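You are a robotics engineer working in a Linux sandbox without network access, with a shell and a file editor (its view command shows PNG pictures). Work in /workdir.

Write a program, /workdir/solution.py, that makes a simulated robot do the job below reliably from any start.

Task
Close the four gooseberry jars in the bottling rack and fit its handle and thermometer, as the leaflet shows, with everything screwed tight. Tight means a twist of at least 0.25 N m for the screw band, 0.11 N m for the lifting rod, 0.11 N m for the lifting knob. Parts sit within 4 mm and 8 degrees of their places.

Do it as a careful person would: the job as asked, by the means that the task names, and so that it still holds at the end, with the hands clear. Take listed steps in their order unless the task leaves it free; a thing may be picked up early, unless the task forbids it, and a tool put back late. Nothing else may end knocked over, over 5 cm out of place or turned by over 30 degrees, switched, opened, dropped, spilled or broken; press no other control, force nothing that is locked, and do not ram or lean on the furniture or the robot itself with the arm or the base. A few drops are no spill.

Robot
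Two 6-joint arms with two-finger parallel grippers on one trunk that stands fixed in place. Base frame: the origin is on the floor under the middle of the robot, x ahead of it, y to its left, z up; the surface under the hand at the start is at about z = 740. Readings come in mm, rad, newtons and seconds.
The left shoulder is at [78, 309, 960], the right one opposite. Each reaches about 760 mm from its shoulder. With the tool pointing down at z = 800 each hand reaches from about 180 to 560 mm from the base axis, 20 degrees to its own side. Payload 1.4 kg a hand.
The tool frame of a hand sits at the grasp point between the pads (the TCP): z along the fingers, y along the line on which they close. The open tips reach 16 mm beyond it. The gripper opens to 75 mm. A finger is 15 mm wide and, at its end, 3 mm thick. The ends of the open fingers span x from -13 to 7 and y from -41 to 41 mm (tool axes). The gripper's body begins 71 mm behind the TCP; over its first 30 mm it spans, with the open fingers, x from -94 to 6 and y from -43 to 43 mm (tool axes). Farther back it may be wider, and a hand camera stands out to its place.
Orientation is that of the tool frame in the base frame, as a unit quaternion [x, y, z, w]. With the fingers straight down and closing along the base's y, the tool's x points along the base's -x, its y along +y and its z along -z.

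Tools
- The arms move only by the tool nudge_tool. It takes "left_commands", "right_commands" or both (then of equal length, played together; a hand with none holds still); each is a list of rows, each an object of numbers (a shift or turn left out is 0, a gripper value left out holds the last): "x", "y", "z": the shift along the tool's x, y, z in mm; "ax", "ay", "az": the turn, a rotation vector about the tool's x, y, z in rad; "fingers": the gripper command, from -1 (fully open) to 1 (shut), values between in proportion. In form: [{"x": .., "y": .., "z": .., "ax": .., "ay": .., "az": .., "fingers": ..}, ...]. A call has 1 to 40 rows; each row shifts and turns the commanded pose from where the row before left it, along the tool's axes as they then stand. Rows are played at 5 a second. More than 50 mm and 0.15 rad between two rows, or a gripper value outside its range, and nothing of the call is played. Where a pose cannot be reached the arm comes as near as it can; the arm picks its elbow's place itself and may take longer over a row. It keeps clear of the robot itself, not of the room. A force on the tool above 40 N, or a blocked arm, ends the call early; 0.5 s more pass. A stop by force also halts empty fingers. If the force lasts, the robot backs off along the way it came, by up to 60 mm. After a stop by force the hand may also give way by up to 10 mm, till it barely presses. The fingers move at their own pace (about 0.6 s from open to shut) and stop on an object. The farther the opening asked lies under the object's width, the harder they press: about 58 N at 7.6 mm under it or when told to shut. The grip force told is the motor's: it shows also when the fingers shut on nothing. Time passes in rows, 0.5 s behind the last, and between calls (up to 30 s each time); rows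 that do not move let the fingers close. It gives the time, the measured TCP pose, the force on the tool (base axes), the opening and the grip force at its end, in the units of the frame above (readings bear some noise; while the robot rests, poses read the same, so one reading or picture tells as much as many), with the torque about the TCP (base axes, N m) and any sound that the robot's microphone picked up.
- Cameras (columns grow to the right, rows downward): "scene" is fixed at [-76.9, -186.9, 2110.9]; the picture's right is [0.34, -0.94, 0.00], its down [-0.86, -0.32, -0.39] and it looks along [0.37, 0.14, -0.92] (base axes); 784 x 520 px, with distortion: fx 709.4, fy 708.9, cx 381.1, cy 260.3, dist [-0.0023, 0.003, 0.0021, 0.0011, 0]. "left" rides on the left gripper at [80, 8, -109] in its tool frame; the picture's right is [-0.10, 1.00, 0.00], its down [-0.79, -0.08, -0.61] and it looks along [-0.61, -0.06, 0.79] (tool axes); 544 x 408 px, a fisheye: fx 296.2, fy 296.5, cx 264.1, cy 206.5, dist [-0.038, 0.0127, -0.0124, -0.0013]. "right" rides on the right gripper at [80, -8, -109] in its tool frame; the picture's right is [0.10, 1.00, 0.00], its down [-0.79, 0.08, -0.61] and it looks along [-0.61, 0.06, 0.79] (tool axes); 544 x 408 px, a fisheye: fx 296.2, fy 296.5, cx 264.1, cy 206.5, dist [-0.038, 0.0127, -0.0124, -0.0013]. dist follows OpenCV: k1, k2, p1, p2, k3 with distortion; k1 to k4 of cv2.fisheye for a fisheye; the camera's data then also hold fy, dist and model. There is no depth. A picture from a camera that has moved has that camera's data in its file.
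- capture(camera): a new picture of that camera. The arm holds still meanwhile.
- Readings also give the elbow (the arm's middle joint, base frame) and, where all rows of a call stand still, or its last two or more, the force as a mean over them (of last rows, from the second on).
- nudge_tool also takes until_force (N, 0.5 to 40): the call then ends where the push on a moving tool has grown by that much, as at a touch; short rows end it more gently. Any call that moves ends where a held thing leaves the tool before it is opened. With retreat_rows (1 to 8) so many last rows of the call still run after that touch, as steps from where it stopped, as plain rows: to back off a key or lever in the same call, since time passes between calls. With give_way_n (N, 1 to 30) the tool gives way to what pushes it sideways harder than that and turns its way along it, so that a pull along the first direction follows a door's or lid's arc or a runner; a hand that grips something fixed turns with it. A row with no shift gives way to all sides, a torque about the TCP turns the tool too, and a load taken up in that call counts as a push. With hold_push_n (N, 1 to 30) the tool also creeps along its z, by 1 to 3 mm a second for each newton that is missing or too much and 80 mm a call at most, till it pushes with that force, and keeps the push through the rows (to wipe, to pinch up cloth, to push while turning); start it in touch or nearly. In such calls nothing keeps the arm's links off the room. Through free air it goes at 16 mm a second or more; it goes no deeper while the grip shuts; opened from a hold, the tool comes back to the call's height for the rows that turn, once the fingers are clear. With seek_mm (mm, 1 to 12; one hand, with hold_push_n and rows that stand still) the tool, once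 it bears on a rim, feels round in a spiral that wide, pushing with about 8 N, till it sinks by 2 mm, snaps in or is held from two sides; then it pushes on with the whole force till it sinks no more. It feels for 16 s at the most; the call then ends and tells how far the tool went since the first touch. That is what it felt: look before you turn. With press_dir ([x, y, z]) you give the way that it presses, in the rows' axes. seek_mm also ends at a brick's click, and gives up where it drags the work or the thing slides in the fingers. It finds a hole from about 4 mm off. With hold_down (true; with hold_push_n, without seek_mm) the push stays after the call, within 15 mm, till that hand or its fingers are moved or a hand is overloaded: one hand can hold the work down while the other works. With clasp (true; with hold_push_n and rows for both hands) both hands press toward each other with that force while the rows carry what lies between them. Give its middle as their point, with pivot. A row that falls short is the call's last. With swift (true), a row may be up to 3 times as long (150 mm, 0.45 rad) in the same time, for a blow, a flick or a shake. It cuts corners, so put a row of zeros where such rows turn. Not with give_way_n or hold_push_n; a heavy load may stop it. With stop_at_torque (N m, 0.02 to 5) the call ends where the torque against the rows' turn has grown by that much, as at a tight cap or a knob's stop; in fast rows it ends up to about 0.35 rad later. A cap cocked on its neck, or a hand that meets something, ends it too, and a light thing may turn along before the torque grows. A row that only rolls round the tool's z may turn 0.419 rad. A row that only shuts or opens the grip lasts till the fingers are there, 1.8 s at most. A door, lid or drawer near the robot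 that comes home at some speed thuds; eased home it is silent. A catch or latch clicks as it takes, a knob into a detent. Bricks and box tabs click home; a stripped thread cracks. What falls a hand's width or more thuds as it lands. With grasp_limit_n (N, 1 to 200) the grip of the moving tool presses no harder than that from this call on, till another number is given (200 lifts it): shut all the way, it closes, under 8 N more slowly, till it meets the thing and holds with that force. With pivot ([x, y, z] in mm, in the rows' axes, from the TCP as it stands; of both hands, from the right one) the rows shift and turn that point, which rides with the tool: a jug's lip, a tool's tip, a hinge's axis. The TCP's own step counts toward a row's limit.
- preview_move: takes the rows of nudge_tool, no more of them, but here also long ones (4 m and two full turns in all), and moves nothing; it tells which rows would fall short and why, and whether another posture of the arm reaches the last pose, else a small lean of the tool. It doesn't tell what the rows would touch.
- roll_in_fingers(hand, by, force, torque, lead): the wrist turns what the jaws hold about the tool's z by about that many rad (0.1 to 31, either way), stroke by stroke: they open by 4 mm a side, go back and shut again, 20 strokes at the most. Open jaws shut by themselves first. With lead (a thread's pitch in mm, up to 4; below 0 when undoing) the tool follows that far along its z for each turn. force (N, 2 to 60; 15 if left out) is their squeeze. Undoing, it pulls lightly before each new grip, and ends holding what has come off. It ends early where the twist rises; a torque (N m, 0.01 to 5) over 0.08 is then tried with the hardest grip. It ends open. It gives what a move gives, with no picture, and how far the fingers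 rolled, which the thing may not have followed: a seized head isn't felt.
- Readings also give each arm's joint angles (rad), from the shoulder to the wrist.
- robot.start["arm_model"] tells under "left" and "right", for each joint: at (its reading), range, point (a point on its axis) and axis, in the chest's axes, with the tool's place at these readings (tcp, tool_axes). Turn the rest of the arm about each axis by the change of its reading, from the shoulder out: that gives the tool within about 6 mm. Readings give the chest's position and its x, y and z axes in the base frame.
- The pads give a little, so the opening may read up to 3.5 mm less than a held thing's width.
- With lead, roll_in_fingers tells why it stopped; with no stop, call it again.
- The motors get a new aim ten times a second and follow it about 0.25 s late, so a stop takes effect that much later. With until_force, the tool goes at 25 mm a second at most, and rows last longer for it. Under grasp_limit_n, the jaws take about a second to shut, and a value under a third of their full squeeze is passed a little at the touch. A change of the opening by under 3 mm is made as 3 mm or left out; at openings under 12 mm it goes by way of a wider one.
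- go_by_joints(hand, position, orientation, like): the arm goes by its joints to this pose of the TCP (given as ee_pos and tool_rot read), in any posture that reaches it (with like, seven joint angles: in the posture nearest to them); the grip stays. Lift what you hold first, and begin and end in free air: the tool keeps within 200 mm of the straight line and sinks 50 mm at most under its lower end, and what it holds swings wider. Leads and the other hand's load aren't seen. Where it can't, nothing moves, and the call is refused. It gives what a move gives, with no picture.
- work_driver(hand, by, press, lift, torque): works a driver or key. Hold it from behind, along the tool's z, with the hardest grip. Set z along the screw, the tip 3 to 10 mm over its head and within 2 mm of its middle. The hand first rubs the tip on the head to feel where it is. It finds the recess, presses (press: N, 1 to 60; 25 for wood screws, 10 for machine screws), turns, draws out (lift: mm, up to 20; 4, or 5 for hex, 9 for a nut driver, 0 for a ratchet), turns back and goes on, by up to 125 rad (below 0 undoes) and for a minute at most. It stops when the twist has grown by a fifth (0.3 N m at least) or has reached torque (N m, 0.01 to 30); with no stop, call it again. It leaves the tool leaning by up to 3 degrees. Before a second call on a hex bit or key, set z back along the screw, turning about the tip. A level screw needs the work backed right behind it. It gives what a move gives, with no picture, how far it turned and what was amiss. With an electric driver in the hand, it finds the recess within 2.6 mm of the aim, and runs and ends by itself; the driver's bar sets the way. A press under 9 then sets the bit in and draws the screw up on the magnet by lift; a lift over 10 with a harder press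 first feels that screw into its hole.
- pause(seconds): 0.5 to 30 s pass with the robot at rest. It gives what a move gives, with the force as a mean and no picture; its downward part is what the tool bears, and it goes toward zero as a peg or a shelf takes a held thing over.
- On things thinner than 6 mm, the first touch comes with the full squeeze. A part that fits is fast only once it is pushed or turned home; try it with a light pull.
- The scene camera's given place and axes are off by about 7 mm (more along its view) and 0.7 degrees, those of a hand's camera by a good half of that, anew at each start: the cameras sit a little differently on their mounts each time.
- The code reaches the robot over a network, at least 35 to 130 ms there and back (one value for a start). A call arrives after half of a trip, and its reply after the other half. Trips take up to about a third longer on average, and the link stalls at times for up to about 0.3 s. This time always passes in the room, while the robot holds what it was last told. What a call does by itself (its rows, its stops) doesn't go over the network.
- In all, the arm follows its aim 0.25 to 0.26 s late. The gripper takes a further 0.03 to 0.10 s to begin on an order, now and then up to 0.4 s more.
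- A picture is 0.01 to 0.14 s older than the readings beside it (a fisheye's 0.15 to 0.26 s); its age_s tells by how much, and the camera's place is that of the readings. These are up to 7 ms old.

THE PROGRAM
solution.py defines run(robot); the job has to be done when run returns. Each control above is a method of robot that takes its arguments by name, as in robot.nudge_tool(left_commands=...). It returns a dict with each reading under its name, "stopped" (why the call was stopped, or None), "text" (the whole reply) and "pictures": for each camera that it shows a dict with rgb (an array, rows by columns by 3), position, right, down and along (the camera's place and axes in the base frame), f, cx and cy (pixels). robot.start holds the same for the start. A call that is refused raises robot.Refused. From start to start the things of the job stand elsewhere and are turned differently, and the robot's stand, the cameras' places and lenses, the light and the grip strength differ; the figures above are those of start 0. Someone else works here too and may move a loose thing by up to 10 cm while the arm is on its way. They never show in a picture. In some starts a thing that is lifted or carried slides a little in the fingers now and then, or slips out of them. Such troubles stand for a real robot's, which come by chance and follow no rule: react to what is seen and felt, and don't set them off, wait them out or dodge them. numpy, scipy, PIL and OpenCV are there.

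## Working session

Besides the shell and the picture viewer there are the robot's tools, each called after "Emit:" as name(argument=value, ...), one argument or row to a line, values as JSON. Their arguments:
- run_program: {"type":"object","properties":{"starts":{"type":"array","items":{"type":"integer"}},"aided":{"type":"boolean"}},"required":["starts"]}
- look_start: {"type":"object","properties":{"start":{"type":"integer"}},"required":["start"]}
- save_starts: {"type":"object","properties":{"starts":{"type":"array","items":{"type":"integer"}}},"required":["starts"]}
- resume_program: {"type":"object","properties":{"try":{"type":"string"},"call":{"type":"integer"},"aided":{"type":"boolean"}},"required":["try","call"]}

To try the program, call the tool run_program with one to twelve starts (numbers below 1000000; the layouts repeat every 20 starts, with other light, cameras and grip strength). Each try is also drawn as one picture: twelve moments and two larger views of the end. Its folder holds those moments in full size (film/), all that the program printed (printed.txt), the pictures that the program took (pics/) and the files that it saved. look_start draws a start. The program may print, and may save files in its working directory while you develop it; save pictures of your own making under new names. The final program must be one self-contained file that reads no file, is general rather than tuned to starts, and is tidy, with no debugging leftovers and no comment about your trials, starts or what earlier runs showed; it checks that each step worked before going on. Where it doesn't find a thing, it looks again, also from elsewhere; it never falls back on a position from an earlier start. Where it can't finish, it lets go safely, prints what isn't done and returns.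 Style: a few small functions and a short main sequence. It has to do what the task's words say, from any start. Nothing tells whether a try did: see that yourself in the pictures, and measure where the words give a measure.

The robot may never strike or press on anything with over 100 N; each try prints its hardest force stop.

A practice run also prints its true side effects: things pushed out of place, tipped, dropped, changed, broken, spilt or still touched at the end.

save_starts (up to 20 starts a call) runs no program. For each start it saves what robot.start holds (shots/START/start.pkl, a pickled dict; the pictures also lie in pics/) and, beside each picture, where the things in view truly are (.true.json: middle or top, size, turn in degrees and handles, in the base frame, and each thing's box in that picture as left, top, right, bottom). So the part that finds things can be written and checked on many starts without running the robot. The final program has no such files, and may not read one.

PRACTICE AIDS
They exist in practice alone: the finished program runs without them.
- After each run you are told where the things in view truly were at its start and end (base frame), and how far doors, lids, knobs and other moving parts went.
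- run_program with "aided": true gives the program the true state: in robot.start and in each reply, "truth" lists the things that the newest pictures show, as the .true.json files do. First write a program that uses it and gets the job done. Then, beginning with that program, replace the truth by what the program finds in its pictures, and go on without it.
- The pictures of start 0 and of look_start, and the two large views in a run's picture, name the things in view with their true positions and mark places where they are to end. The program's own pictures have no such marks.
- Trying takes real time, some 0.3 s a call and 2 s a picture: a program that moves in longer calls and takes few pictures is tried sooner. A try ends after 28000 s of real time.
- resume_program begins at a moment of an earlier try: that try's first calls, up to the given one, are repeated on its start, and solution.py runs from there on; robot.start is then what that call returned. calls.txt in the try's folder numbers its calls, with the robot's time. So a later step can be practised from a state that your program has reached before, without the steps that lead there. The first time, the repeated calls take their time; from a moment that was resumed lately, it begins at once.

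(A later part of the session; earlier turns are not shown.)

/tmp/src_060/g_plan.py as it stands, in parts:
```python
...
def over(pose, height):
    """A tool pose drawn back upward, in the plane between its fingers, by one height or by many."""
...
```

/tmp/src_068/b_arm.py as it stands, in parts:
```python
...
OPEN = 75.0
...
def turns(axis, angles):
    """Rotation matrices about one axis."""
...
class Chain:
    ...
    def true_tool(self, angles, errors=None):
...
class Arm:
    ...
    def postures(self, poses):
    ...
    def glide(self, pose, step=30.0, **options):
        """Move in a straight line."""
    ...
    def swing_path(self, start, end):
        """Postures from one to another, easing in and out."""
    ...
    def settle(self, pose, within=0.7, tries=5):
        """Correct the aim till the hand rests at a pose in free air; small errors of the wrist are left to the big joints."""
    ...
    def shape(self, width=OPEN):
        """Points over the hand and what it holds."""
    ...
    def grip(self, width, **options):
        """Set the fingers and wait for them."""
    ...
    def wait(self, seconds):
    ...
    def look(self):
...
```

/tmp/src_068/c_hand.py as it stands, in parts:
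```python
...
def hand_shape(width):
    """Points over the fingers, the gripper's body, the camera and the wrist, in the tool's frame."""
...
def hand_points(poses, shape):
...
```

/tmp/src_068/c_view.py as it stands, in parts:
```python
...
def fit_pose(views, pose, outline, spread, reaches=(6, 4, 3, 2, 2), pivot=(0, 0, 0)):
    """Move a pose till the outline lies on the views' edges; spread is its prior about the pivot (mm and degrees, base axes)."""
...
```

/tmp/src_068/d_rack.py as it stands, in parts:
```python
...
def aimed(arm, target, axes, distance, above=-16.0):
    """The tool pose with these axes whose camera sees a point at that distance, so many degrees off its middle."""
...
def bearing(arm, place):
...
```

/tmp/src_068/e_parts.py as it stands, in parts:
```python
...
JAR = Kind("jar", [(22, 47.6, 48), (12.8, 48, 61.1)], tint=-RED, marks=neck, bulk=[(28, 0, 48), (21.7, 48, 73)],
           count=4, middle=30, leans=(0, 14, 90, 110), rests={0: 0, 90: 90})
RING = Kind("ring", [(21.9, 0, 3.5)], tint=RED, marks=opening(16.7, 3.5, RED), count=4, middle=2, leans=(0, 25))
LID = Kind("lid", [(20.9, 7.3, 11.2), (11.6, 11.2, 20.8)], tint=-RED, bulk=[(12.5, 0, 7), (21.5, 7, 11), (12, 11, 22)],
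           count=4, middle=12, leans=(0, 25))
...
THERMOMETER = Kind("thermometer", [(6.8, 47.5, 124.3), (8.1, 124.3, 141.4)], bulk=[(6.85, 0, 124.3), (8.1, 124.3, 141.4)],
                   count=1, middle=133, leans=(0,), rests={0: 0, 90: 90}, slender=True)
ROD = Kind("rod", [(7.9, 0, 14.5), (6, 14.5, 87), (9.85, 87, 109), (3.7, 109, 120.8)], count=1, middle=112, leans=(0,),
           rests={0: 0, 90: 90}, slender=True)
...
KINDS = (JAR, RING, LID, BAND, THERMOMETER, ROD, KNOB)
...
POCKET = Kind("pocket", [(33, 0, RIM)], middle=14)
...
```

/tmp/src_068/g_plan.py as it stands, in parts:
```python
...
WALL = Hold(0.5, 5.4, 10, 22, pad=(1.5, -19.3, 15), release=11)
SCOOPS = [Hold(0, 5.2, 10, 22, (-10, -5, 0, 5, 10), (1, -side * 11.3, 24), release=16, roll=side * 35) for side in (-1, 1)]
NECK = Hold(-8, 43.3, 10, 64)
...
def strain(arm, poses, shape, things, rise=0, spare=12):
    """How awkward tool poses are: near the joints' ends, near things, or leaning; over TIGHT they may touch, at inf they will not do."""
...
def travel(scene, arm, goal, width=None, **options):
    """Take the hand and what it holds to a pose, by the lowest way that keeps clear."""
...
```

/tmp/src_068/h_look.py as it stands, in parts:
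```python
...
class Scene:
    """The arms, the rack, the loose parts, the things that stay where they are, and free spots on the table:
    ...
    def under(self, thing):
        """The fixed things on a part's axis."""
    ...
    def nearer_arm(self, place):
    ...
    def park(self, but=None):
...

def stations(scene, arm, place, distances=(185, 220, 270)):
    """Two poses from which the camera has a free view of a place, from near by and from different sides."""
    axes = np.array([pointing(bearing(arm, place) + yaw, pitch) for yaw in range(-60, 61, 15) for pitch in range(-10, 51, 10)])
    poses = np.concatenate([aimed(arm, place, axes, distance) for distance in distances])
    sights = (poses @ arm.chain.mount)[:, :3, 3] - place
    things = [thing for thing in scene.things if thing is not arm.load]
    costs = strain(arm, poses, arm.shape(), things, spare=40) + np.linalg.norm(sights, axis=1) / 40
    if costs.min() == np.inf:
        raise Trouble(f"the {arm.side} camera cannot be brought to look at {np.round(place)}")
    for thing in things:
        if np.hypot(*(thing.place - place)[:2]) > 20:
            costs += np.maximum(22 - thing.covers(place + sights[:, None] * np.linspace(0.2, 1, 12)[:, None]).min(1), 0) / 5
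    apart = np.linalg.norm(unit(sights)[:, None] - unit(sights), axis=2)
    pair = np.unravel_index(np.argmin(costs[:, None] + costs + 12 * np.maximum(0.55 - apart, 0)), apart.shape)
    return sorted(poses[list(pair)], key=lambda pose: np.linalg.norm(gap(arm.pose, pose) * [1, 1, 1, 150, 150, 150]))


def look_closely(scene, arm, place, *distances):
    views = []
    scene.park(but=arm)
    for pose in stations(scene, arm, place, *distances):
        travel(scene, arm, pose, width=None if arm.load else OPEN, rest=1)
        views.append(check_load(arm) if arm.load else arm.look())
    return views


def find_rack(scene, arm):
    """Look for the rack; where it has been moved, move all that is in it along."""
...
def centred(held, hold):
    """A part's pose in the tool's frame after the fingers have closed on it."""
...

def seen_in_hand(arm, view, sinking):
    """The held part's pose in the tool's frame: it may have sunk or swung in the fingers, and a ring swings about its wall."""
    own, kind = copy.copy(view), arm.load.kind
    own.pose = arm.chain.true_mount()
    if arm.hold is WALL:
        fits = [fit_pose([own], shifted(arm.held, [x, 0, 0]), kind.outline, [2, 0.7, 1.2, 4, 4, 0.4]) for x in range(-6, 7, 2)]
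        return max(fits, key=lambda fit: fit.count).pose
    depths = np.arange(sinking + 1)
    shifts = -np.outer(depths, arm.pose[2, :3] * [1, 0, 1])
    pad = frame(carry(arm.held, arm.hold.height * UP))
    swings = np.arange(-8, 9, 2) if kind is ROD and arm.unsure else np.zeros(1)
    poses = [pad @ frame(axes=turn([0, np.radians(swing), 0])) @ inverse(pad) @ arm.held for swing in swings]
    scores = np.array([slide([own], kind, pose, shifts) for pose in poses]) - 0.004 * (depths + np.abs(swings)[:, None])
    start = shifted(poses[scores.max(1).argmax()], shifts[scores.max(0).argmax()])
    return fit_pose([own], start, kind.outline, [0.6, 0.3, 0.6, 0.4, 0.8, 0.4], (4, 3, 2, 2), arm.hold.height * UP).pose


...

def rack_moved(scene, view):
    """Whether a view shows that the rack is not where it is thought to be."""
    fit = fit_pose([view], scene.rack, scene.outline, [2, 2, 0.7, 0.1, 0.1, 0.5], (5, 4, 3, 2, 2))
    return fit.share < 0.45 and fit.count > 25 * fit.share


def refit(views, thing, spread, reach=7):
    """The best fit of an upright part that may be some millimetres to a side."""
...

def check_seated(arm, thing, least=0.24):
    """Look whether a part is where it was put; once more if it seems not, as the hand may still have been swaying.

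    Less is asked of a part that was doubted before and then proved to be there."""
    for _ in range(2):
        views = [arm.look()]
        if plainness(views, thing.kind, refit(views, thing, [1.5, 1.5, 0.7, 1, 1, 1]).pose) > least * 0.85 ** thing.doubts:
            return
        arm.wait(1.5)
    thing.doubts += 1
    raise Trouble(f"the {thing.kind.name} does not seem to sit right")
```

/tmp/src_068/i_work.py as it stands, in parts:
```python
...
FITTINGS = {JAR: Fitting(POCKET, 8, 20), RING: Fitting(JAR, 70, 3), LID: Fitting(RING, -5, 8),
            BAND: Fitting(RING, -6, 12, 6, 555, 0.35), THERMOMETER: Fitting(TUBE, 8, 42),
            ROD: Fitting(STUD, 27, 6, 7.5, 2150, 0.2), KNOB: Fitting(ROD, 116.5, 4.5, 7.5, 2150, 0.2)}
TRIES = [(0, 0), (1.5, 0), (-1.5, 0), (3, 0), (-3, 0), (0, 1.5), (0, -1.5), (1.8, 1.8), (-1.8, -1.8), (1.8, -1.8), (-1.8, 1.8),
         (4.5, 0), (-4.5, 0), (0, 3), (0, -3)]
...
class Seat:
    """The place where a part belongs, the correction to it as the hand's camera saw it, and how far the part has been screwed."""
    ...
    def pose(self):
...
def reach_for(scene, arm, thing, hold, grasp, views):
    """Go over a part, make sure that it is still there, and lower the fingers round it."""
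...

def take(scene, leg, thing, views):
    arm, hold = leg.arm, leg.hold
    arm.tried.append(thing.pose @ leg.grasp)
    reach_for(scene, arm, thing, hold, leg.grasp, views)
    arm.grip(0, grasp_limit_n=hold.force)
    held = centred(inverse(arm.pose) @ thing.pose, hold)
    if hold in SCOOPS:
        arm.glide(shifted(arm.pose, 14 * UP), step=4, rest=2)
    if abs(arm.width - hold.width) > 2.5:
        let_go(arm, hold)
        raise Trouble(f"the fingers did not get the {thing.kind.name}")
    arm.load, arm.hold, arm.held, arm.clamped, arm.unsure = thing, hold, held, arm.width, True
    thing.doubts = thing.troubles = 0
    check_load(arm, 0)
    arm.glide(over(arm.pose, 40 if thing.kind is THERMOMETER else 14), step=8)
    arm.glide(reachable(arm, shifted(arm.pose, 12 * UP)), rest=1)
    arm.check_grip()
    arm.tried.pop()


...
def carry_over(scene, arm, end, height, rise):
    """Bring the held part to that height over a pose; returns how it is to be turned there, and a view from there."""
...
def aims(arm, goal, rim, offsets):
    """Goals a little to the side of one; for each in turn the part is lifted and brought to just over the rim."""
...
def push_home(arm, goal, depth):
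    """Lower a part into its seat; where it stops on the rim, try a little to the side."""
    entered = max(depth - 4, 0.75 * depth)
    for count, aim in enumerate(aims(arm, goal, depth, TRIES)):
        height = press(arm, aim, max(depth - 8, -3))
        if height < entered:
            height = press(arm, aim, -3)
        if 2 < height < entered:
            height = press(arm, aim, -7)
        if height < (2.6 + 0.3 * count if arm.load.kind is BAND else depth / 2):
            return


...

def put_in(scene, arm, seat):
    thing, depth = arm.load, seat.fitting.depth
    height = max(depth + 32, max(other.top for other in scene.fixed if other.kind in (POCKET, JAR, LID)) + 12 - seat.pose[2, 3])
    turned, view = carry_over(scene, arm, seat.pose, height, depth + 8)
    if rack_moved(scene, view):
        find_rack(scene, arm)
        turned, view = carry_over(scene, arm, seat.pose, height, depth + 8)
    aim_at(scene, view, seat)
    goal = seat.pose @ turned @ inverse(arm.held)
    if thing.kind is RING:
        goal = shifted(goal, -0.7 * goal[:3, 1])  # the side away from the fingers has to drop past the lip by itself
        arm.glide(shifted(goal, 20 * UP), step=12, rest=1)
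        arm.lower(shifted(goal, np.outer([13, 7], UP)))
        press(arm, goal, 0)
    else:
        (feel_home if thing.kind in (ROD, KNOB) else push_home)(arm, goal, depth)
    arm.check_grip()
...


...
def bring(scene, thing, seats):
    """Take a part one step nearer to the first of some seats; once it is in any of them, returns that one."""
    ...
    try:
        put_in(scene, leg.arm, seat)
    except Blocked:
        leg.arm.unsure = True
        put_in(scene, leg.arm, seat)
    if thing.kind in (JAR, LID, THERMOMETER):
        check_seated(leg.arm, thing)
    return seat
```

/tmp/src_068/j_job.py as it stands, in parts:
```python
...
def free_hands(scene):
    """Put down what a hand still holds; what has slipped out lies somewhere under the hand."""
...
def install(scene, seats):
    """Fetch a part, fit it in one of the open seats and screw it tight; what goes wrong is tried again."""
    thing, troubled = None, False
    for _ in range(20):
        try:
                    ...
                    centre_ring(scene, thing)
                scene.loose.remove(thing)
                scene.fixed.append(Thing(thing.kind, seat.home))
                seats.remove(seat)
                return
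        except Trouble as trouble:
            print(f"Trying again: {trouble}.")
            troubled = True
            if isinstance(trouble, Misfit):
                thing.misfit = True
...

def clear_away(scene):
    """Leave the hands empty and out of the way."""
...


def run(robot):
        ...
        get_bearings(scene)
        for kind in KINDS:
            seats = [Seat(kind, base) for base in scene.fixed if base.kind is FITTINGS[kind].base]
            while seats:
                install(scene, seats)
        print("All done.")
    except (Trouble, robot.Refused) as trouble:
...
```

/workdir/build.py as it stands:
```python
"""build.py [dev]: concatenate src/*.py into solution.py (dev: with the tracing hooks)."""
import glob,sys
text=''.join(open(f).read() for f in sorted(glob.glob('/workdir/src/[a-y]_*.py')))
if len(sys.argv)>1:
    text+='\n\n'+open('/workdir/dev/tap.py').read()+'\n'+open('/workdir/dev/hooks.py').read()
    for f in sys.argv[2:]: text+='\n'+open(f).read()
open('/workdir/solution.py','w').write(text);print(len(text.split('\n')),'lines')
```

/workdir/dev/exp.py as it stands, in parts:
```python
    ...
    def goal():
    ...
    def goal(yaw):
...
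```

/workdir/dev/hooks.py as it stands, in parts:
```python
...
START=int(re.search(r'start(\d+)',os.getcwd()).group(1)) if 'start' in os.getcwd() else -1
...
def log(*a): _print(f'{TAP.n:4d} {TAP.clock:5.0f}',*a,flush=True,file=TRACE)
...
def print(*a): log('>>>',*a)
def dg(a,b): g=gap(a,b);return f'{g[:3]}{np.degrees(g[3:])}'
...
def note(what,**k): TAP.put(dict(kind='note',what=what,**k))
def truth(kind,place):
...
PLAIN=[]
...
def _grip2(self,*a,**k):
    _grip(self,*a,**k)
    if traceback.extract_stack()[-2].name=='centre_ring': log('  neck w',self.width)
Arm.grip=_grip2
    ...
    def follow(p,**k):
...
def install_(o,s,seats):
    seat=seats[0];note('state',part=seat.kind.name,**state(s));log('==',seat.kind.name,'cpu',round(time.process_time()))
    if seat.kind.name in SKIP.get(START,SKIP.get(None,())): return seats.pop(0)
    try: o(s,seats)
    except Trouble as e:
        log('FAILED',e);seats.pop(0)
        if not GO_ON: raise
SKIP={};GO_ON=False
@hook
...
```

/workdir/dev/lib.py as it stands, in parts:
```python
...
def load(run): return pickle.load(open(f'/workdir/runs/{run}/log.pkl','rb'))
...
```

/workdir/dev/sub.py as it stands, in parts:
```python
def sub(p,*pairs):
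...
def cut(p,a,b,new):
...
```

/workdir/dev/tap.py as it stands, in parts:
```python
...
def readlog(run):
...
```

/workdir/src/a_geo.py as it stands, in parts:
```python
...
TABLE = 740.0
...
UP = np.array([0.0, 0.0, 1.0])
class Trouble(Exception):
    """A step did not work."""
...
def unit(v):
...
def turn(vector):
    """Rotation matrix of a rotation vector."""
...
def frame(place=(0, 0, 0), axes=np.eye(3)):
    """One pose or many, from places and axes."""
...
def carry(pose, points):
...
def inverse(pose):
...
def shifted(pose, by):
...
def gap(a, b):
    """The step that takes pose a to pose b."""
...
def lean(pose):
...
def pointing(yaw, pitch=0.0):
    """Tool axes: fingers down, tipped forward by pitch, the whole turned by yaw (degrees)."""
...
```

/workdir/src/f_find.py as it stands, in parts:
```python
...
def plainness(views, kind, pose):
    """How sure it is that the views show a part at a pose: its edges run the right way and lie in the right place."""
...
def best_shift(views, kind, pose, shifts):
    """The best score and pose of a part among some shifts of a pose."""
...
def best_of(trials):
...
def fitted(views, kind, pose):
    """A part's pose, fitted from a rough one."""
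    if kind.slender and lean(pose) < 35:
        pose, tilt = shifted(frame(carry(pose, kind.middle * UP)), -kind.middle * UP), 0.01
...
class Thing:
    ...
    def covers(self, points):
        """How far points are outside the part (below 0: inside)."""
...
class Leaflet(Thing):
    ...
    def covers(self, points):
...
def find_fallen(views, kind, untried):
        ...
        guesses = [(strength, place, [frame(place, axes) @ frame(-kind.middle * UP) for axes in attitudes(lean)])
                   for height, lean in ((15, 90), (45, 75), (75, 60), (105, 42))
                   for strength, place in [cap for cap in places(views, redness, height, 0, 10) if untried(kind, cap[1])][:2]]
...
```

```bash
cd /workdir; cat > /tmp/a.py <<'EOF'
from sub import *
sub('src/g_plan.py','(1, -side * 11.3, 24)','(1, -side * 11.3, 24.5)')
sub('src/f_find.py','if kind.slender and lean(pose) < 35:','if kind.slender and lean(pose) < 7:',
 '((15, 90), (45, 75), (75, 60), (105, 42))','((15, 90), (45, 75), (75, 60), (105, 42), (132, 18))')
cut('src/h_look.py','def stations(','def look_closely','''def outlooks(scene, arm, place, distances):
    """Poses from which the camera looks at a place, its directions from there, and how awkward or obstructed each is."""
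    axes = np.array([pointing(bearing(arm, place) + yaw, pitch) for yaw in range(-60, 61, 15) for pitch in range(-10, 51, 10)])
    poses = np.concatenate([aimed(arm, place, axes, distance) for distance in distances])
    sights = (poses @ arm.chain.mount)[:, :3, 3] - place
    things = [thing for thing in scene.things if thing is not arm.load]
    costs = strain(arm, poses, arm.shape(), things, spare=40) + np.linalg.norm(sights, axis=1) / 40
    if costs.min() == np.inf:
        raise Trouble(f"the {arm.side} camera cannot be brought to look at {np.round(place)}")
    for thing in things:
        if np.hypot(*(thing.place - place)[:2]) > 20:
            costs += np.maximum(22 - thing.covers(place + sights[:, None] * np.linspace(0.2, 1, 12)[:, None]).min(1), 0) / 5
    return poses, unit(sights), costs


def stations(scene, arm, place, distances=(185, 220, 270)):
    """Two poses from which the camera has a free view of a place, from near by and from different sides."""
    poses, sights, costs = outlooks(scene, arm, place, distances)
    apart = np.linalg.norm(sights[:, None] - sights, axis=2)
    pair = np.unravel_index(np.argmin(costs[:, None] + costs + 12 * np.maximum(0.55 - apart, 0)), apart.shape)
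    return sorted(poses[list(pair)], key=lambda pose: np.linalg.norm(gap(arm.pose, pose) * [1, 1, 1, 150, 150, 150]))


''')
sub('src/h_look.py','''def seen_in_hand(arm, view, sinking):''','''def swung(arm, swings):
    """The held part's poses in the tool's frame, had it swung between the pads by some angles."""
    pad = frame(carry(arm.held, arm.hold.height * UP))
    return pad @ frame(axes=turns([0, 1, 0], np.radians(swings))) @ inverse(pad) @ arm.held


def seen_in_hand(arm, view, sinking):''',
'''    pad = frame(carry(arm.held, arm.hold.height * UP))
    swings = np.arange(-8, 9, 2) if kind is ROD and arm.unsure else np.zeros(1)
    poses = [pad @ frame(axes=turn([0, np.radians(swing), 0])) @ inverse(pad) @ arm.held for swing in swings]
''','''    swings = np.arange(-8, 9, 2) if kind is ROD and arm.unsure else np.zeros(1)
    poses = swung(arm, swings)
''',
'''def rack_moved(scene, view):''','''def watch_load(scene, arm):
    """Let the other hand's camera see from the side how a long part hangs in the fingers; returns that view."""
    other, thing = next(other for other in scene.arms if other is not arm), arm.load
    poses, sights, costs = outlooks(scene, other, carry(thing.pose, 30 * UP), (280, 320, 360))
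    side = arm.pose[:3, 1] * np.sign(arm.pose[1, 1] * other.outward)
    travel(scene, other, poses[np.argmin(costs - 30 * sights @ side)], width=OPEN, rest=1)
    view = other.look()
    scene.park(but=arm)
    shifts = np.outer(range(-3, 4), np.cross(UP, side))
    start = best_of([best_shift([view], thing.kind, pose, shifts) for pose in arm.pose @ swung(arm, range(-12, 13))])[1]
    fit = fit_pose([view], start, thing.kind.outline, [1, 1, 0.3, 0.5, 0.5, 0.1], (4, 3, 2, 2), arm.hold.height * UP)
    if fit.share > 0.3:
        thing.pose, arm.held = fit.pose, inverse(arm.pose) @ fit.pose
    return view


def rack_moved(scene, view):''')
cut('src/h_look.py','def check_seated',None,'''def seated(views, thing, least=0.24):
    """Whether views show a part where it was put; less is asked of one that was doubted before and then proved to be there."""
    return plainness(views, thing.kind, refit(views, thing, [1.5, 1.5, 0.7, 1, 1, 1]).pose) > least * 0.85 ** thing.doubts


def check_seated(arm, thing, *least):
    """Look whether a part is where it was put; once more if it seems not, as the hand may still have been swaying."""
    for _ in range(2):
        if seated([arm.look()], thing, *least):
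            return
        arm.wait(1.5)
    thing.doubts += 1
    raise Trouble(f"the {thing.kind.name} does not seem to sit right")


def review(scene):
    """Look over the rings and lids that lie open on the jars; any that has been knocked off counts as loose again."""
    things = [thing for thing in scene.fixed if thing.kind in (RING, LID) and scene.under(thing)[-1] is thing]
    if things:
        arm = scene.nearer_arm(scene.rack[:3, 3])
        views = look_closely(scene, arm, np.mean([thing.place for thing in things], 0), (220, 260, 300))
        if all(rack_moved(scene, view) for view in views):
            find_rack(scene, arm)
        for thing in things:
            if not seated(views, thing):
                print(f"A {thing.kind.name} no longer shows on its jar.")
                thing.doubts += 1
                scene.fixed.remove(thing)
                scene.loose.append(thing)
''')
sub('src/i_work.py','''def take(scene, leg, thing, views):
    arm, hold = leg.arm, leg.hold
    arm.tried.append(thing.pose @ leg.grasp)
    reach_for(scene, arm, thing, hold, leg.grasp, views)
    arm.grip(0, grasp_limit_n=hold.force)
    held = centred(inverse(arm.pose) @ thing.pose, hold)
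    if hold in SCOOPS:
        arm.glide(shifted(arm.pose, 14 * UP), step=4, rest=2)
''','''def pinch(arm, hold):
    """Close the fingers; where a scoop has clamped the puck as well as the ring, grip again a little farther back."""
    start = arm.pose
    arm.grip(0, grasp_limit_n=hold.force)
    for _ in range(3):
        if hold in SCOOPS and arm.width > 9:
            start = start @ frame(-0.47 * (min(arm.width, 15) - 8.2) * UP)
            arm.follow([arm.pose], width=hold.opening, rest=2)
            arm.settle(start, 0.8, 2)
            start = arm.pose
            arm.grip(0)


def take(scene, leg, thing, views):
    arm, hold = leg.arm, leg.hold
    arm.tried.append(thing.pose @ leg.grasp)
    reach_for(scene, arm, thing, hold, leg.grasp, views)
    pinch(arm, hold)
    held = centred(inverse(arm.pose) @ thing.pose, hold)
    inward = unit((thing.place - arm.pose[:3, 3]) * [1, 1, 0])  # that way a scooped ring's far side comes free of the puck
    if hold in SCOOPS:
        arm.glide(shifted(arm.pose, 14 * UP + 2 * inward), step=4, rest=2)
''',
'''    arm.glide(over(arm.pose, 40 if thing.kind is THERMOMETER else 14), step=8)
''','''    lifted = shifted(arm.pose, 14 * UP + 9 * inward) if hold in SCOOPS else over(arm.pose, 40 if thing.kind is THERMOMETER else 14)
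    arm.glide(lifted, step=8)
''',
'''aims(arm, goal, depth, TRIES)):''','''aims(arm, goal, depth, TRIES[:1] if arm.load.kind.slender else TRIES)):''',
'''def put_in(scene, arm, seat):
    thing, depth = arm.load, seat.fitting.depth
    height = max(depth + 32, max(other.top for other in scene.fixed if other.kind in (POCKET, JAR, LID)) + 12 - seat.pose[2, 3])
    turned, view = carry_over(scene, arm, seat.pose, height, depth + 8)
    if rack_moved(scene, view):
        find_rack(scene, arm)
        turned, view = carry_over(scene, arm, seat.pose, height, depth + 8)
''','''def offer(scene, arm, seat):
    """Bring the held part over its seat; returns how it is to be turned there, and a view of the seat.

    The thermometer hides its seat from the hand's own camera."""
    depth = seat.fitting.depth
    height = max(depth + 32, max(other.top for other in scene.fixed if other.kind in (POCKET, JAR, LID)) + 12 - seat.pose[2, 3])
    turned, view = carry_over(scene, arm, seat.pose, height, depth + 8)
    return turned, watch_load(scene, arm) if seat.kind is THERMOMETER else view


def put_in(scene, arm, seat):
    thing, depth = arm.load, seat.fitting.depth
    turned, view = offer(scene, arm, seat)
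    if rack_moved(scene, view):
        find_rack(scene, arm)
        turned, view = offer(scene, arm, seat)
''',
'''    try:
        put_in(scene, leg.arm, seat)
    except Blocked:
        leg.arm.unsure = True
        put_in(scene, leg.arm, seat)
''','''    for left in range(3 if thing.kind.slender else 1, -1, -1):
        try:
            put_in(scene, leg.arm, seat)
            break
        except Blocked:
            leg.arm.unsure = True
            if not left:
                raise
''')
sub('src/j_job.py','''    """Fetch a part, fit it in one of the open seats and screw it tight; what goes wrong is tried again."""
    thing, troubled = None, False
    for _ in range(20):''','''    """Fetch a part, fit it in one of the open seats and screw it tight; what goes wrong is tried again."""
    thing, troubled, risky = None, False, len(seats) == 1
    for _ in range(20):''',
'''                scene.loose.remove(thing)
                scene.fixed.append(Thing(thing.kind, seat.home))
                seats.remove(seat)
                return
''','''                thing.pose = seat.home
                scene.loose.remove(thing)
                scene.fixed.append(thing)
                return risky
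''','''            troubled = True
''','''            troubled = risky = True
''','''what goes wrong is tried again."""''','''what goes wrong is tried again.

    Returns whether a look over the jars is due: after a trouble, and before the next kind of part covers this one."""''',
'''        for kind in KINDS:
            seats = [Seat(kind, base) for base in scene.fixed if base.kind is FITTINGS[kind].base]
            while seats:
                install(scene, seats)
''','''        while open_seats(scene):
            if install(scene, open_seats(scene)):
                review(scene)
''','''def clear_away(scene):''','''def open_seats(scene):
    """The empty seats for the first kind of part in the leaflet that is not all fitted."""
    seats = [Seat(kind, base) for kind in KINDS for base in scene.fixed
             if base.kind is FITTINGS[kind].base and all(other.kind is not kind for other in scene.under(base))]
    return [seat for seat in seats if seat.kind is seats[0].kind]


def clear_away(scene):''')
sub('dev/hooks.py','''    if seat.kind.name in SKIP.get(START,SKIP.get(None,())): return seats.pop(0)
    try: o(s,seats)
    except Trouble as e:
        log('FAILED',e);seats.pop(0)
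        if not GO_ON: raise
''','''    try: return o(s,seats)
    except Trouble as e: log('FAILED',e);raise
@hook
def open_seats_(o,s):
    global KINDS
    K=KINDS;KINDS=[k for k in K if k.name not in SKIP.get(START,SKIP.get(None,()))]
    try: return o(s)
    finally: KINDS=K
@hook
def seated_(o,V,t,*a):
    r=o(V,t,*a)
    if len(V)>1: note('review',part=t.kind.name,pose=PLAIN[1],views=[v.n for v in V],score=PLAIN[0]);log(f'  REVIEW {t.kind.name} {PLAIN[0]:.2f}',(PLAIN[1]-t.pose)[:3,3])
    return r
@hook
def watch_load_(o,s,arm):
    P=frame(arm.hold.height*UP);h=arm.held;v=o(s,arm);t=arm.load
    note('watch',part=t.kind.name,pose=t.pose,before=arm.pose@h,views=[v.n],held=arm.held,tool=arm.pose)
    log('  WATCH',dg(h@P,arm.held@P),'foot',(t.pose-arm.pose@h)[:3,3],f'share {LASTFIT[-1].share:.2f} pitch {180-lean(arm.pose):.0f} sight',unit(v.eye-t.pose[:3,3]),truth(t.kind,t.place));return v
''','''=='centre_ring': log('  neck w',self.width)''','''in ('centre_ring','pinch'): log('  grip w',self.width)''')
EOF
dev/py /tmp/a.py; python build.py; python /tmp/unused.py; cat dev/lib.py | head -60
```

```text
2197 lines
once: ['__add__', '__getitem__']
attr never read set()
finger_outline {'eye'}
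crowds {'kind'}
undefined self top
max line 142 prints 5 open( 0
import os
os.environ.setdefault('OMP_NUM_THREADS','1');os.environ.setdefault('OPENBLAS_NUM_THREADS','1')
import glob,pickle,sys,json,time
for _f in sorted(glob.glob('/workdir/src/[a-y]_*.py')): exec(compile(open(_f).read(),_f,'exec'))
cv2.setNumThreads(1)
np.set_printoptions(precision=2,suppress=True,linewidth=200)
from mont import mont
from tap import Tap,readlog
def load(run): return pickle.load(open(f'/workdir/runs/{run}/log.pkl','rb'))
_look=Arm.look
def _look2(self):
    v=_look(self)
    if isinstance(self.robot,Tap):
        v.n=self.robot.n
        self.robot.put(dict(kind='view',side=self.side,pose=v.pose,tool=v.tool,angles=v.angles,width=float(self.width),errors=self.chain.errors,mount=self.chain.true_mount(),tag=getattr(self.robot,'tag','') if 'tag' in self.robot.__dict__ else ''))
    return v
Arm.look=_look2
def picfiles(run):
    return [f for f in sorted(glob.glob(f'/workdir/runs/{run}/pics/*.png'),key=lambda f:int(os.path.basename(f).split('_')[0])) if not os.path.basename(f).startswith('000')]
def views(run,L=None,only=None):
    L=L or readlog(run);out=[];files=picfiles(run);k=-1;CH={h:Chain(L[0]['reply'],h) for h in('left','right')}
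    ncap=sum(d['kind']=='capture' for d in L);files=files[len(files)-ncap:]
    for i,d in enumerate(L):
        if d['kind']=='capture': k+=1;c=d
        if d['kind']=='view' and (only is None or only(d)):
            p=dict(c['reply']['pictures'][d['side']]);assert d['side'] in files[k],(files[k],d['side'])
            p['rgb']=cv2.imread(files[k])[...,::-1]
            v=View(p,CH[d['side']],d['angles']);v.__dict__.update({k:d[k] for k in('pose','tool','angles','width','errors','tag','n','side','mount')});v.file=files[k];v.raw=p['rgb'];v.truth=c['reply'].get('truth');hide_hand(v,v.width);out.append(v)
    return out
def resumed(robot,run,upto=10**9):
    L=readlog(run);now=robot.start;print('resume keys',[k for k in now if not k.startswith(('left','right'))])
    robot=Tap(robot);robot.start=L[0]['reply'];A={h:Arm(robot,h) for h in('left','right')}
    robot.f.seek(0);robot.f.truncate();robot.put(L[0])
    for d in L:
        if d['n']>upto: break
        if d['kind']=='view': A[d['side']].chain.errors=d['errors']
    r=robot.pause(seconds=.5)
    for a in A.values(): a.note(r);a.aim=a.read
    return robot,A,L
class Zoom:
    """upright pinhole crop of a view about a 3D point; half = half width in mm at the point"""
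    def __init__(s,v,point,half=45,size=560,gamma=1,up=UP):
        point=np.asarray(point,float);z=unit(point-v.eye);x=np.cross(z,up)
        if np.linalg.norm(x)<.15: x=-v.pose[:3,0]-z*(z@-v.pose[:3,0])
        x=unit(x);y=np.cross(z,x);s.R=np.c_[x,y,z];s.eye=v.eye;s.f=size/2/half*np.linalg.norm(point-v.eye);s.c=size/2;s.v=v
        g=np.stack(np.meshgrid(np.arange(size),np.arange(size)),-1)
        px=v.pixels(s.eye+s.rays(g)*100)
        im=cv2.remap(np.ascontiguousarray(v.raw),np.float32(px),None,cv2.INTER_CUBIC)
        if gamma!=1: im=np.uint8(255*(im/255.)**gamma)
        s.im=np.ascontiguousarray(im[...,::-1])
    def rays(s,g):
        g=np.asarray(g,float);return unit(np.concatenate([(g-s.c)/s.f,np.ones(g.shape[:-1]+(1,))],-1))@s.R.T
    def px(s,P):
        l=(np.asarray(P,float)-s.eye)@s.R;return l[...,:2]/l[...,2:]*s.f+s.c
    def dots(s,P,col=(0,0,255),r=1):
        for p in s.px(np.reshape(P,(-1,3))):
            if np.abs(p).max()<5000: cv2.circle(s.im,tuple(np.round(p*16).astype(int).tolist()),int(r*16),col,-1,cv2.LINE_AA,4)
        return s
    def ring(s,pose,r,z,col=(0,0,255),n=36): return s.dots(carry(pose,compass(n)*r+z*UP),col)
    def text(s,t): cv2.putText(s.im,str(t),(3,14),0,.5,(0,0,255),1);return s
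```

```bash
cd /workdir; cat > /tmp/mixtest.py <<'EOF'
FULL=(94,95,97,98)
SKIP={None:('jar','ring','lid','band','rod','knob'),**{s:('lid','band','rod','knob') for s in FULL}}
@hook
def get_bearings_(o,s):
    o(s)
    if START in FULL: return
    seat=Seat(RING,Thing(JAR,s.fixed[0].pose@frame(8*UP)))
    for t in [t for t in s.loose if t.kind is RING]:
        log('== scoop test')
        for k in range(3):
            try: bring(s,t,[seat]);break
            except Trouble as e:
                log('>>>',e)
                try: free_hands(s)
                except Trouble as e: log('>>>',e)
                if isinstance(e,Missing): break
@hook
def install_(o,s,seats):
    r=o(s,seats)
    if seats[0].kind is RING and len(seats)==3:
        ts=[Thing(RING,Seat(RING,b).home) for b in s.fixed if b.kind is JAR]
        V=look_closely(s,s.nearer_arm(s.rack[:3,3]),np.mean([t.place for t in ts],0),(220,260,300))
        for t in ts: log('  probe',any(x.kind is RING for x in s.under(t)));seated(V,t)
    return r
REP=[0]
@hook
def push_home_(o,arm,goal,depth):
    o(arm,goal,depth)
    if arm.load.kind is THERMOMETER:
        arm.look();log('  IN',truth(arm.load.kind,goal[:3,3]),'sleeve',(goal@arm.held)[:2,3])
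        if REP[0]<2:
            REP[0]+=1;x=np.cross(UP,arm.pose[:3,1])*(7 if REP[0]==1 else -8)
            arm.glide(shifted(arm.pose,30*UP),step=8,rest=1);arm.glide(shifted(arm.pose,x+4*UP),step=4,rest=1);arm.glide(shifted(arm.pose,30*UP),step=8,rest=1)
            raise Trouble('again')
_pi=put_in
def put_in(scene,arm,seat):
    while True:
        try: return _pi(scene,arm,seat)
        except Trouble as t:
            if str(t)!='again': raise
EOF
cat > /tmp/a.py <<'EOF'
from lib import *
K={k.name:k for k in list(globals().values()) if isinstance(k,Kind)}
for st in range(100,110):
    L=readlog(f'066_start{st}');d=[d for d in L if d['kind']=='note' and d['what']=='state' and d['part']=='thermometer'][0]
    class R: start=L[0]['reply']
    s=Scene(R());s.rack=d['rack'];s.loose=[Thing(K[k],p) for k,p in d['loose']];s.fixed=[(Leaflet if k=='leaflet' else Thing)(K[k],p) for k,p in d['fixed']]
    for a in s.arms: a.chain.errors=d['arms'][a.side]['errors'];a.chain.seat=d['arms'][a.side]['seat']
    n=[e for e in L if e['kind']=='note' and e['what']=='aim' and e['part']=='thermometer'][0]['views'][0]
    v=[e for e in L if e['kind']=='view' and e['n']==n][0];ld=[e for e in L if e['kind']=='note' and e['what']=='load' and e['views']==[n]][0]
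    arm=[a for a in s.arms if a.side==v['side']][0];other=[a for a in s.arms if a is not arm][0]
    s.loose=[t for t in s.loose if t.kind is not THERMOMETER]
    place=carry(ld['pose'],30*UP);poses,sights,costs=outlooks(s,other,place,(280,320,360))
    side=v['tool'][:3,1]*np.sign(v['tool'][1,1]*other.outward);i=np.argmin(costs-30*sights@side)
    A=hand_points(poses[i],hand_shape(75));B=hand_points(v['tool'],hand_shape(16))
    print(st,arm.side,[o.kind.name for o in open_seats(s)],s.rack[:2,3].round(),'side',side,'sight',sights[i],round(sights[i]@side,2),'cost',round(costs[i],1),'pitch',round(180-lean(poses[i])),'apart',np.linalg.norm(A[:,None]-B,axis=2).min().round(),'low',A[:,2].min().round())
EOF
dev/py /tmp/a.py
```

```text
100 left ['thermometer'] [439. -82.] side [-0.55 -0.84 -0.  ] sight [-0.48 -0.81  0.33] 0.94 cost 8.9 pitch 50 apart 59.0 low 943.0
101 left ['thermometer'] [433. -61.] side [-0.61 -0.79 -0.01] sight [-0.67 -0.67  0.32] 0.94 cost 8.7 pitch 50 apart 60.0 low 942.0
102 left ['thermometer'] [ 491. -178.] side [-0.72 -0.69  0.  ] sight [-0.67 -0.68  0.3 ] 0.95 cost 9.0 pitch 50 apart 71.0 low 920.0
103 left ['thermometer'] [ 471. -124.] side [-0.64 -0.77  0.  ] sight [-0.6  -0.74  0.31] 0.95 cost 8.9 pitch 50 apart 64.0 low 935.0
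104 left ['thermometer'] [409.  41.] side [-0.51 -0.86 -0.01] sight [-0.55 -0.78  0.32] 0.94 cost 8.7 pitch 50 apart 64.0 low 925.0
105 left ['thermometer'] [ 462. -136.] side [-0.68 -0.73 -0.  ] sight [-0.59 -0.75  0.31] 0.95 cost 8.9 pitch 50 apart 63.0 low 934.0
106 left ['thermometer'] [475. 143.] side [-0.37 -0.93 -0.  ] sight [-0.26 -0.91  0.33] 0.94 cost 8.7 pitch 50 apart 53.0 low 939.0
107 left ['thermometer'] [505.  66.] side [-0.43 -0.9   0.  ] sight [-0.35 -0.88  0.32] 0.95 cost 8.8 pitch 50 apart 65.0 low 938.0
108 left ['thermometer'] [432. -98.] side [-0.7  -0.72 -0.01] sight [-0.7  -0.64  0.31] 0.95 cost 9.0 pitch 50 apart 70.0 low 942.0
109 left ['thermometer'] [439.  58.] side [-0.47 -0.88 -0.01] sight [-0.54 -0.78  0.31] 0.94 cost 8.6 pitch 50 apart 54.0 low 938.0
```

```bash
cd /workdir; sed -i 's/(280, 320, 360))/(330, 370))/' src/h_look.py; sed -i 's/(280,320,360))/(330,370))/' /tmp/a.py; cat >> /tmp/a.py <<'EOF'
    park=other.postures([frame([230, other.outward * 480, TABLE + 230], pointing(other.outward * 20))])[0]
    P=other.chain.true_tool(other.swing_path(park,other.postures([poses[i]])[0]))
    print('   path',min(np.linalg.norm(hand_points(p,hand_shape(75))[:,None]-B,axis=2).min() for p in P).round(),poses[i][:3,3].round(),other.postures([poses[i]])[0])
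EOF
dev/py /tmp/a.py | cut -c1-200 | sed 's/\[.thermometer.\]//'
```

```text
100 left  [439. -82.] side [-0.55 -0.84 -0.  ] sight [-0.49 -0.81  0.33] 0.94 cost 10.2 pitch 50 apart 107.0 low 958.0
   path 107.0 [ 422. -234.  973.] [-0.02  0.02  1.99  0.58  0.89 -0.82]
101 left  [433. -61.] side [-0.61 -0.79 -0.01] sight [-0.67 -0.67  0.32] 0.94 cost 10.0 pitch 50 apart 107.0 low 957.0
   path 107.0 [ 370. -192.  972.] [ 0.17 -0.21  2.25  0.39  1.12 -0.42]
102 left  [ 491. -178.] side [-0.72 -0.69  0.  ] sight [-0.67 -0.68  0.3 ] 0.95 cost 10.4 pitch 50 apart 118.0 low 936.0
   path 118.0 [ 422. -311.  951.] [-0.26  0.01  2.09  0.48  0.89 -0.77]
103 left  [ 471. -124.] side [-0.64 -0.77  0.  ] sight [-0.59 -0.74  0.31] 0.95 cost 10.3 pitch 50 apart 113.0 low 951.0
   path 113.0 [ 427. -266.  965.] [-0.14  0.02  2.02  0.54  0.86 -0.79]
104 left  [409.  41.] side [-0.51 -0.86 -0.01] sight [-0.54 -0.78  0.32] 0.94 cost 10.0 pitch 50 apart 113.0 low 941.0
   path 113.0 [ 385. -109.  956.] [ 0.44 -0.06  2.17  0.22  1.21 -0.38]
105 left  [ 462. -136.] side [-0.68 -0.73 -0.  ] sight [-0.59 -0.75  0.31] 0.95 cost 10.3 pitch 50 apart 111.0 low 950.0
   path 111.0 [ 423. -269.  964.] [-0.13 -0.    2.05  0.52  0.87 -0.9 ]
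106 left  [475. 143.] side [-0.37 -0.93 -0.  ] sight [-0.26 -0.91  0.32] 0.94 cost 10.0 pitch 50 apart 99.0 low 955.0
   path 99.0 [493. -27. 969.] [ 0.42  0.46  1.45  0.52  0.98 -0.59]
107 left  [505.  66.] side [-0.43 -0.9   0.  ] sight [-0.35 -0.88  0.32] 0.95 cost 10.2 pitch 50 apart 111.0 low 953.0
   path 111.0 [510. -92. 968.] [ 0.25  0.47  1.45  0.6   0.91 -0.59]
108 left  [432. -98.] side [-0.7  -0.72 -0.01] sight [-0.7  -0.64  0.31] 0.95 cost 10.3 pitch 50 apart 119.0 low 958.0
   path 119.0 [ 367. -220.  972.] [ 0.07 -0.33  2.32  0.38  1.08 -0.5 ]
109 left  [439.  58.] side [-0.47 -0.88 -0.01] sight [-0.54 -0.78  0.31] 0.94 cost 9.8 pitch 50 apart 104.0 low 953.0
   path 104.0 [404. -97. 968.] [ 0.42 -0.05  2.11  0.22  1.17 -0.34]
```

```bash
cd /workdir; python build.py dev /tmp/mixtest.py
```

```text
2428 lines
```

Emit:
run_program(
  starts=[94,95,97,98,87,91,96,80,82,83],
  aided=true,
)

```text
start 94: the program crashed; ended at 175 s after 77 calls; force stops 0; side effects: br jar2 is still touched; picture: runs/069_start94/film.png
truly, at the start (base frame, mm): bottling rack middle [536.0, -171.0, 765.0], turned -87.0 degrees; gooseberry jar middle [419.0, -378.0, 786.0], turned -46.0 degrees; rubber ring middle [385.0, -15.0, 764.0], turned -90.0 degrees; glass lid middle [390.0, 192.0, 755.0], turned 163.0 degrees; gooseberry jar middle [370.0, -186.0, 776.0], turned -176.0 degrees; rubber ring middle [460.0, -15.0, 764.0], turned -90.0 degrees; glass lid middle [460.0, 60.0, 761.0], turned -90.0 degrees; gooseberry jar middle [552.0, -407.0, 786.0], turned 178.0 degrees; rubber ring middle [535.0, -15.0, 764.0], turned -90.0 degrees; glass lid middle [535.0, 60.0, 761.0], turned -90.0 degrees; gooseberry jar middle [636.0, -351.0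, 786.0], turned -45.0 degrees; rubber ring middle [610.0, -15.0, 764.0], turned -90.0 degrees; glass lid middle [513.0, 213.0, 751.0], turned 94.0 degrees; bottling thermometer middle [610.0, 135.0, 821.0], turned -90.0 degrees; screw band middle [376.0, -544.0, 757.0], turned -152.0 degrees; screw band middle [460.0, -483.0, 760.0], turned -90.0 degrees
truly, at the end (base frame, mm): bottling rack middle [536.0, -171.0, 765.0], turned -87.0 degrees; gooseberry jar middle [419.0, -378.0, 786.0], turned -46.0 degrees; rubber ring middle [385.0, -15.0, 764.0], turned -90.0 degrees; glass lid middle [390.0, 192.0, 755.0], turned 163.0 degrees; gooseberry jar middle [370.0, -186.0, 776.0], turned -176.0 degrees; rubber ring middle [460.0, -15.0, 764.0], turned -90.0 degrees; glass lid middle [460.0, 60.0, 761.0], turned -90.0 degrees; gooseberry jar middle [552.0, -407.0, 786.0], turned 177.0 degrees; rubber ring middle [535.0, -15.0, 764.0], turned -90.0 degrees; glass lid middle [535.0, 60.0, 761.0], turned -90.0 degrees; gooseberry jar middle [636.0, -351.0, 786.0], turned -45.0 degrees; rubber ring middle [610.0, -15.0, 764.0], turned -90.0 degrees; glass lid middle [513.0, 213.0, 751.0], turned 94.0 degrees; bottling thermometer middle [610.0, 135.0, 821.0], turned -90.0 degrees; screw band middle [376.0, -544.0, 757.0], turned -152.0 degrees; screw band middle [460.0, -483.0, 760.0], turned -90.0 degrees
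ile "<frozen runpy>", line 88, in _run_code
  File "solution.py", line 2235, in <lambda>
    name=f.__name__.rstrip('_');orig=globals()[name];globals()[name]=lambda *a,**k:f(orig,*a,**k)
                                                                                   ~^^^^^^^^^^^^^
  File "solution.py", line 2373, in run_
    TAP=Tap(robot);o(TAP);log('end cpu',round(time.process_time()))
                   ~^^^^^
  File "solution.py", line 2190, in run
    if install(scene, open_seats(scene)):
       ~~~~~~~^^^^^^^^^^^^^^^^^^^^^^^^^^
  File "solution.py", line 2235, in <lambda>
    name=f.__name__.rstrip('_');orig=globals()[name];globals()[name]=lambda *a,**k:f(orig,*a,**k)
                                                                                   ~^^^^^^^^^^^^^
  File "solution.py", line 2406, in install_
    r=o(s,seats)
  File "solution.py", line 2235, in <lambda>
    name=f.__name__.rstrip('_');orig=globals()[name];globals()[name]=lambda *a,**k:f(orig,*a,**k)
                                                                                   ~^^^^^^^^^^^^^
  File "solution.py", line 2351, in install_
    try: return o(s,seats)
                ~^^^^^^^^^
  File "solution.py", line 2145, in install
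    seat = bring(scene, thing, seats)
  File "solution.py", line 2070, in bring
    take(scene, leg, thing, views)
    ~~~~^^^^^^^^^^^^^^^^^^^^^^^^^^
  File "solution.py", line 2235, in <lambda>
    name=f.__name__.rstrip('_');orig=globals()[name];globals()[name]=lambda *a,**k:f(orig,*a,**k)
                                                                                   ~^^^^^^^^^^^^^
  File "solution.py", line 2290, in take_
    log('  leg',leg.arm.side[0],'hold',HOLDS[t.kind].index(leg.hold),f'cost {leg.cost:.1f} to',leg.end[:3,3]);o(s,leg,t,V)
                                                                                                              ~^^^^^^^^^^^
  File "solution.py", line 1828, in take
    pinch(arm, hold)
    ~~~~~^^^^^^^^^^^
  File "solution.py", line 1814, in pinch
    arm.grip(0, grasp_limit_n=hold.force)
    ~~~~~~~~^^^^^^^^^^^^^^^^^^^^^^^^^^^^^
  File "solution.py", line 2312, in _grip2
    if traceback.extract_stack()[-2].namein ('centre_ring','pinch'): log('  grip w',self.width)
       ^^^^^^^^^^^^^^^^^^^^^^^^^^^^^^^^^^^^
AttributeError: 'FrameSummary' object has no attribute 'namein'. Did you mean: 'name'?

start 95: the program crashed; ended at 188 s after 79 calls; force stops 0; side effects: br jar3 is still touched; picture: runs/069_start95/film.png
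truly, at the start (base frame, mm): bottling rack middle [519.0, 62.0, 765.0], turned -101.0 degrees; gooseberry jar middle [451.0, -124.0, 786.0], turned -41.0 degrees; rubber ring middle [384.0, 254.0, 764.0], turned -87.0 degrees; glass lid middle [394.0, 378.0, 761.0], turned -4.0 degrees; gooseberry jar middle [558.0, -155.0, 786.0], turned 107.0 degrees; rubber ring middle [459.0, 258.0, 764.0], turned -87.0 degrees; glass lid middle [455.0, 333.0, 761.0], turned -87.0 degrees; gooseberry jar middle [646.0, -73.0, 783.0], turned 177.0 degrees; rubber ring middle [534.0, 262.0, 764.0], turned -87.0 degrees; glass lid middle [530.0, 337.0, 761.0], turned -87.0 degrees; gooseberry jar middle [549.0, -314.0, 776.0], turned 133.0 degrees; rubber ring middle [609.0, 265.0, 764.0], turned -87.0 degrees; glass lid middle [662.0, 363.0, 752.0], turned -76.0 degrees; bottling thermometer middle [602.0, 415.0, 821.0], turned -87.0 degrees; screw band middle [360.0, -308.0, 756.0], turned 165.0 degrees; screw band middle [463.0, -239.0, 760.0], turned -86.0 degrees
truly, at the end (base frame, mm): bottling rack middle [519.0, 62.0, 765.0], turned -101.0 degrees; gooseberry jar middle [451.0, -124.0, 786.0], turned -41.0 degrees; rubber ring middle [384.0, 254.0, 764.0], turned -87.0 degrees; glass lid middle [394.0, 378.0, 761.0], turned -4.0 degrees; gooseberry jar middle [558.0, -155.0, 786.0], turned 107.0 degrees; rubber ring middle [459.0, 258.0, 764.0], turned -87.0 degrees; glass lid middle [455.0, 333.0, 761.0], turned -87.0 degrees; gooseberry jar middle [646.0, -73.0, 783.0], turned 177.0 degrees; rubber ring middle [534.0, 262.0, 764.0], turned -87.0 degrees; glass lid middle [530.0, 337.0, 761.0], turned -87.0 degrees; gooseberry jar middle [549.0, -315.0, 776.0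], turned 133.0 degrees; rubber ring middle [609.0, 265.0, 764.0], turned -87.0 degrees; glass lid middle [662.0, 363.0, 752.0], turned -76.0 degrees; bottling thermometer middle [602.0, 415.0, 821.0], turned -87.0 degrees; screw band middle [360.0, -308.0, 756.0], turned 165.0 degrees; screw band middle [463.0, -239.0, 760.0], turned -86.0 degrees
ile "<frozen runpy>", line 88, in _run_code
  File "solution.py", line 2235, in <lambda>
    name=f.__name__.rstrip('_');orig=globals()[name];globals()[name]=lambda *a,**k:f(orig,*a,**k)
                                                                                   ~^^^^^^^^^^^^^
  File "solution.py", line 2373, in run_
    TAP=Tap(robot);o(TAP);log('end cpu',round(time.process_time()))
                   ~^^^^^
  File "solution.py", line 2190, in run
    if install(scene, open_seats(scene)):
       ~~~~~~~^^^^^^^^^^^^^^^^^^^^^^^^^^
  File "solution.py", line 2235, in <lambda>
    name=f.__name__.rstrip('_');orig=globals()[name];globals()[name]=lambda *a,**k:f(orig,*a,**k)
                                                                                   ~^^^^^^^^^^^^^
  File "solution.py", line 2406, in install_
    r=o(s,seats)
  File "solution.py", line 2235, in <lambda>
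    name=f.__name__.rstrip('_');orig=globals()[name];globals()[name]=lambda *a,**k:f(orig,*a,**k)
                                                                                   ~^^^^^^^^^^^^^
  File "solution.py", line 2351, in install_
    try: return o(s,seats)
                ~^^^^^^^^^
  File "solution.py", line 2145, in install
    seat = bring(scene, thing, seats)
  File "solution.py", line 2070, in bring
    take(scene, leg, thing, views)
    ~~~~^^^^^^^^^^^^^^^^^^^^^^^^^^
  File "solution.py", line 2235, in <lambda>
    name=f.__name__.rstrip('_');orig=globals()[name];globals()[name]=lambda *a,**k:f(orig,*a,**k)
                                                                                   ~^^^^^^^^^^^^^
  File "solution.py", line 2290, in take_
    log('  leg',leg.arm.side[0],'hold',HOLDS[t.kind].index(leg.hold),f'cost {leg.cost:.1f} to',leg.end[:3,3]);o(s,leg,t,V)
                                                                                                              ~^^^^^^^^^^^
  File "solution.py", line 1828, in take
    pinch(arm, hold)
    ~~~~~^^^^^^^^^^^
  File "solution.py", line 1814, in pinch
    arm.grip(0, grasp_limit_n=hold.force)
    ~~~~~~~~^^^^^^^^^^^^^^^^^^^^^^^^^^^^^
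  File "solution.py", line 2312, in _grip2
    if traceback.extract_stack()[-2].namein ('centre_ring','pinch'): log('  grip w',self.width)
       ^^^^^^^^^^^^^^^^^^^^^^^^^^^^^^^^^^^^
AttributeError: 'FrameSummary' object has no attribute 'namein'. Did you mean: 'name'?

start 97: the program crashed; ended at 195 s after 78 calls; force stops 0; side effects: br jar3 is still touched; picture: runs/069_start97/film.png
truly, at the start (base frame, mm): bottling rack middle [394.0, 22.0, 765.0], turned -89.0 degrees; gooseberry jar middle [256.0, -375.0, 776.0], turned 160.0 degrees; rubber ring middle [285.0, 185.0, 764.0], turned -90.0 degrees; glass lid middle [251.0, 1.0, 751.0], turned 3.0 degrees; gooseberry jar middle [551.0, -88.0, 776.0], turned -90.0 degrees; rubber ring middle [360.0, 185.0, 764.0], turned -90.0 degrees; glass lid middle [360.0, 260.0, 761.0], turned -90.0 degrees; gooseberry jar middle [601.0, -336.0, 776.0], turned -56.0 degrees; rubber ring middle [435.0, 185.0, 764.0], turned -90.0 degrees; glass lid middle [435.0, 260.0, 761.0], turned -90.0 degrees; gooseberry jar middle [491.0, -365.0, 776.0], turned 117.0 degrees; rubber ring middle [510.0, 185.0, 764.0], turned -90.0 degrees; glass lid middle [601.0, 374.0, 751.0], turned 52.0 degrees; bottling thermometer middle [510.0, 335.0, 821.0], turned -90.0 degrees; screw band middle [273.0, -118.0, 756.0], turned -115.0 degrees; screw band middle [360.0, -283.0, 760.0], turned -90.0 degrees
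truly, at the end (base frame, mm): bottling rack middle [394.0, 22.0, 765.0], turned -89.0 degrees; gooseberry jar middle [256.0, -375.0, 776.0], turned 160.0 degrees; rubber ring middle [285.0, 185.0, 764.0], turned -90.0 degrees; glass lid middle [251.0, 1.0, 751.0], turned 3.0 degrees; gooseberry jar middle [551.0, -88.0, 776.0], turned -90.0 degrees; rubber ring middle [360.0, 185.0, 764.0], turned -90.0 degrees; glass lid middle [360.0, 260.0, 761.0], turned -90.0 degrees; gooseberry jar middle [601.0, -336.0, 776.0], turned -56.0 degrees; rubber ring middle [435.0, 185.0, 764.0], turned -90.0 degrees; glass lid middle [435.0, 260.0, 761.0], turned -90.0 degrees; gooseberry jar middle [492.0, -364.0, 776.0], turned 117.0 degrees; rubber ring middle [510.0, 185.0, 764.0], turned -90.0 degrees; glass lid middle [601.0, 374.0, 751.0], turned 52.0 degrees; bottling thermometer middle [510.0, 335.0, 821.0], turned -90.0 degrees; screw band middle [273.0, -118.0, 756.0], turned -115.0 degrees; screw band middle [360.0, -283.0, 760.0], turned -90.0 degrees
ile "<frozen runpy>", line 88, in _run_code
  File "solution.py", line 2235, in <lambda>
    name=f.__name__.rstrip('_');orig=globals()[name];globals()[name]=lambda *a,**k:f(orig,*a,**k)
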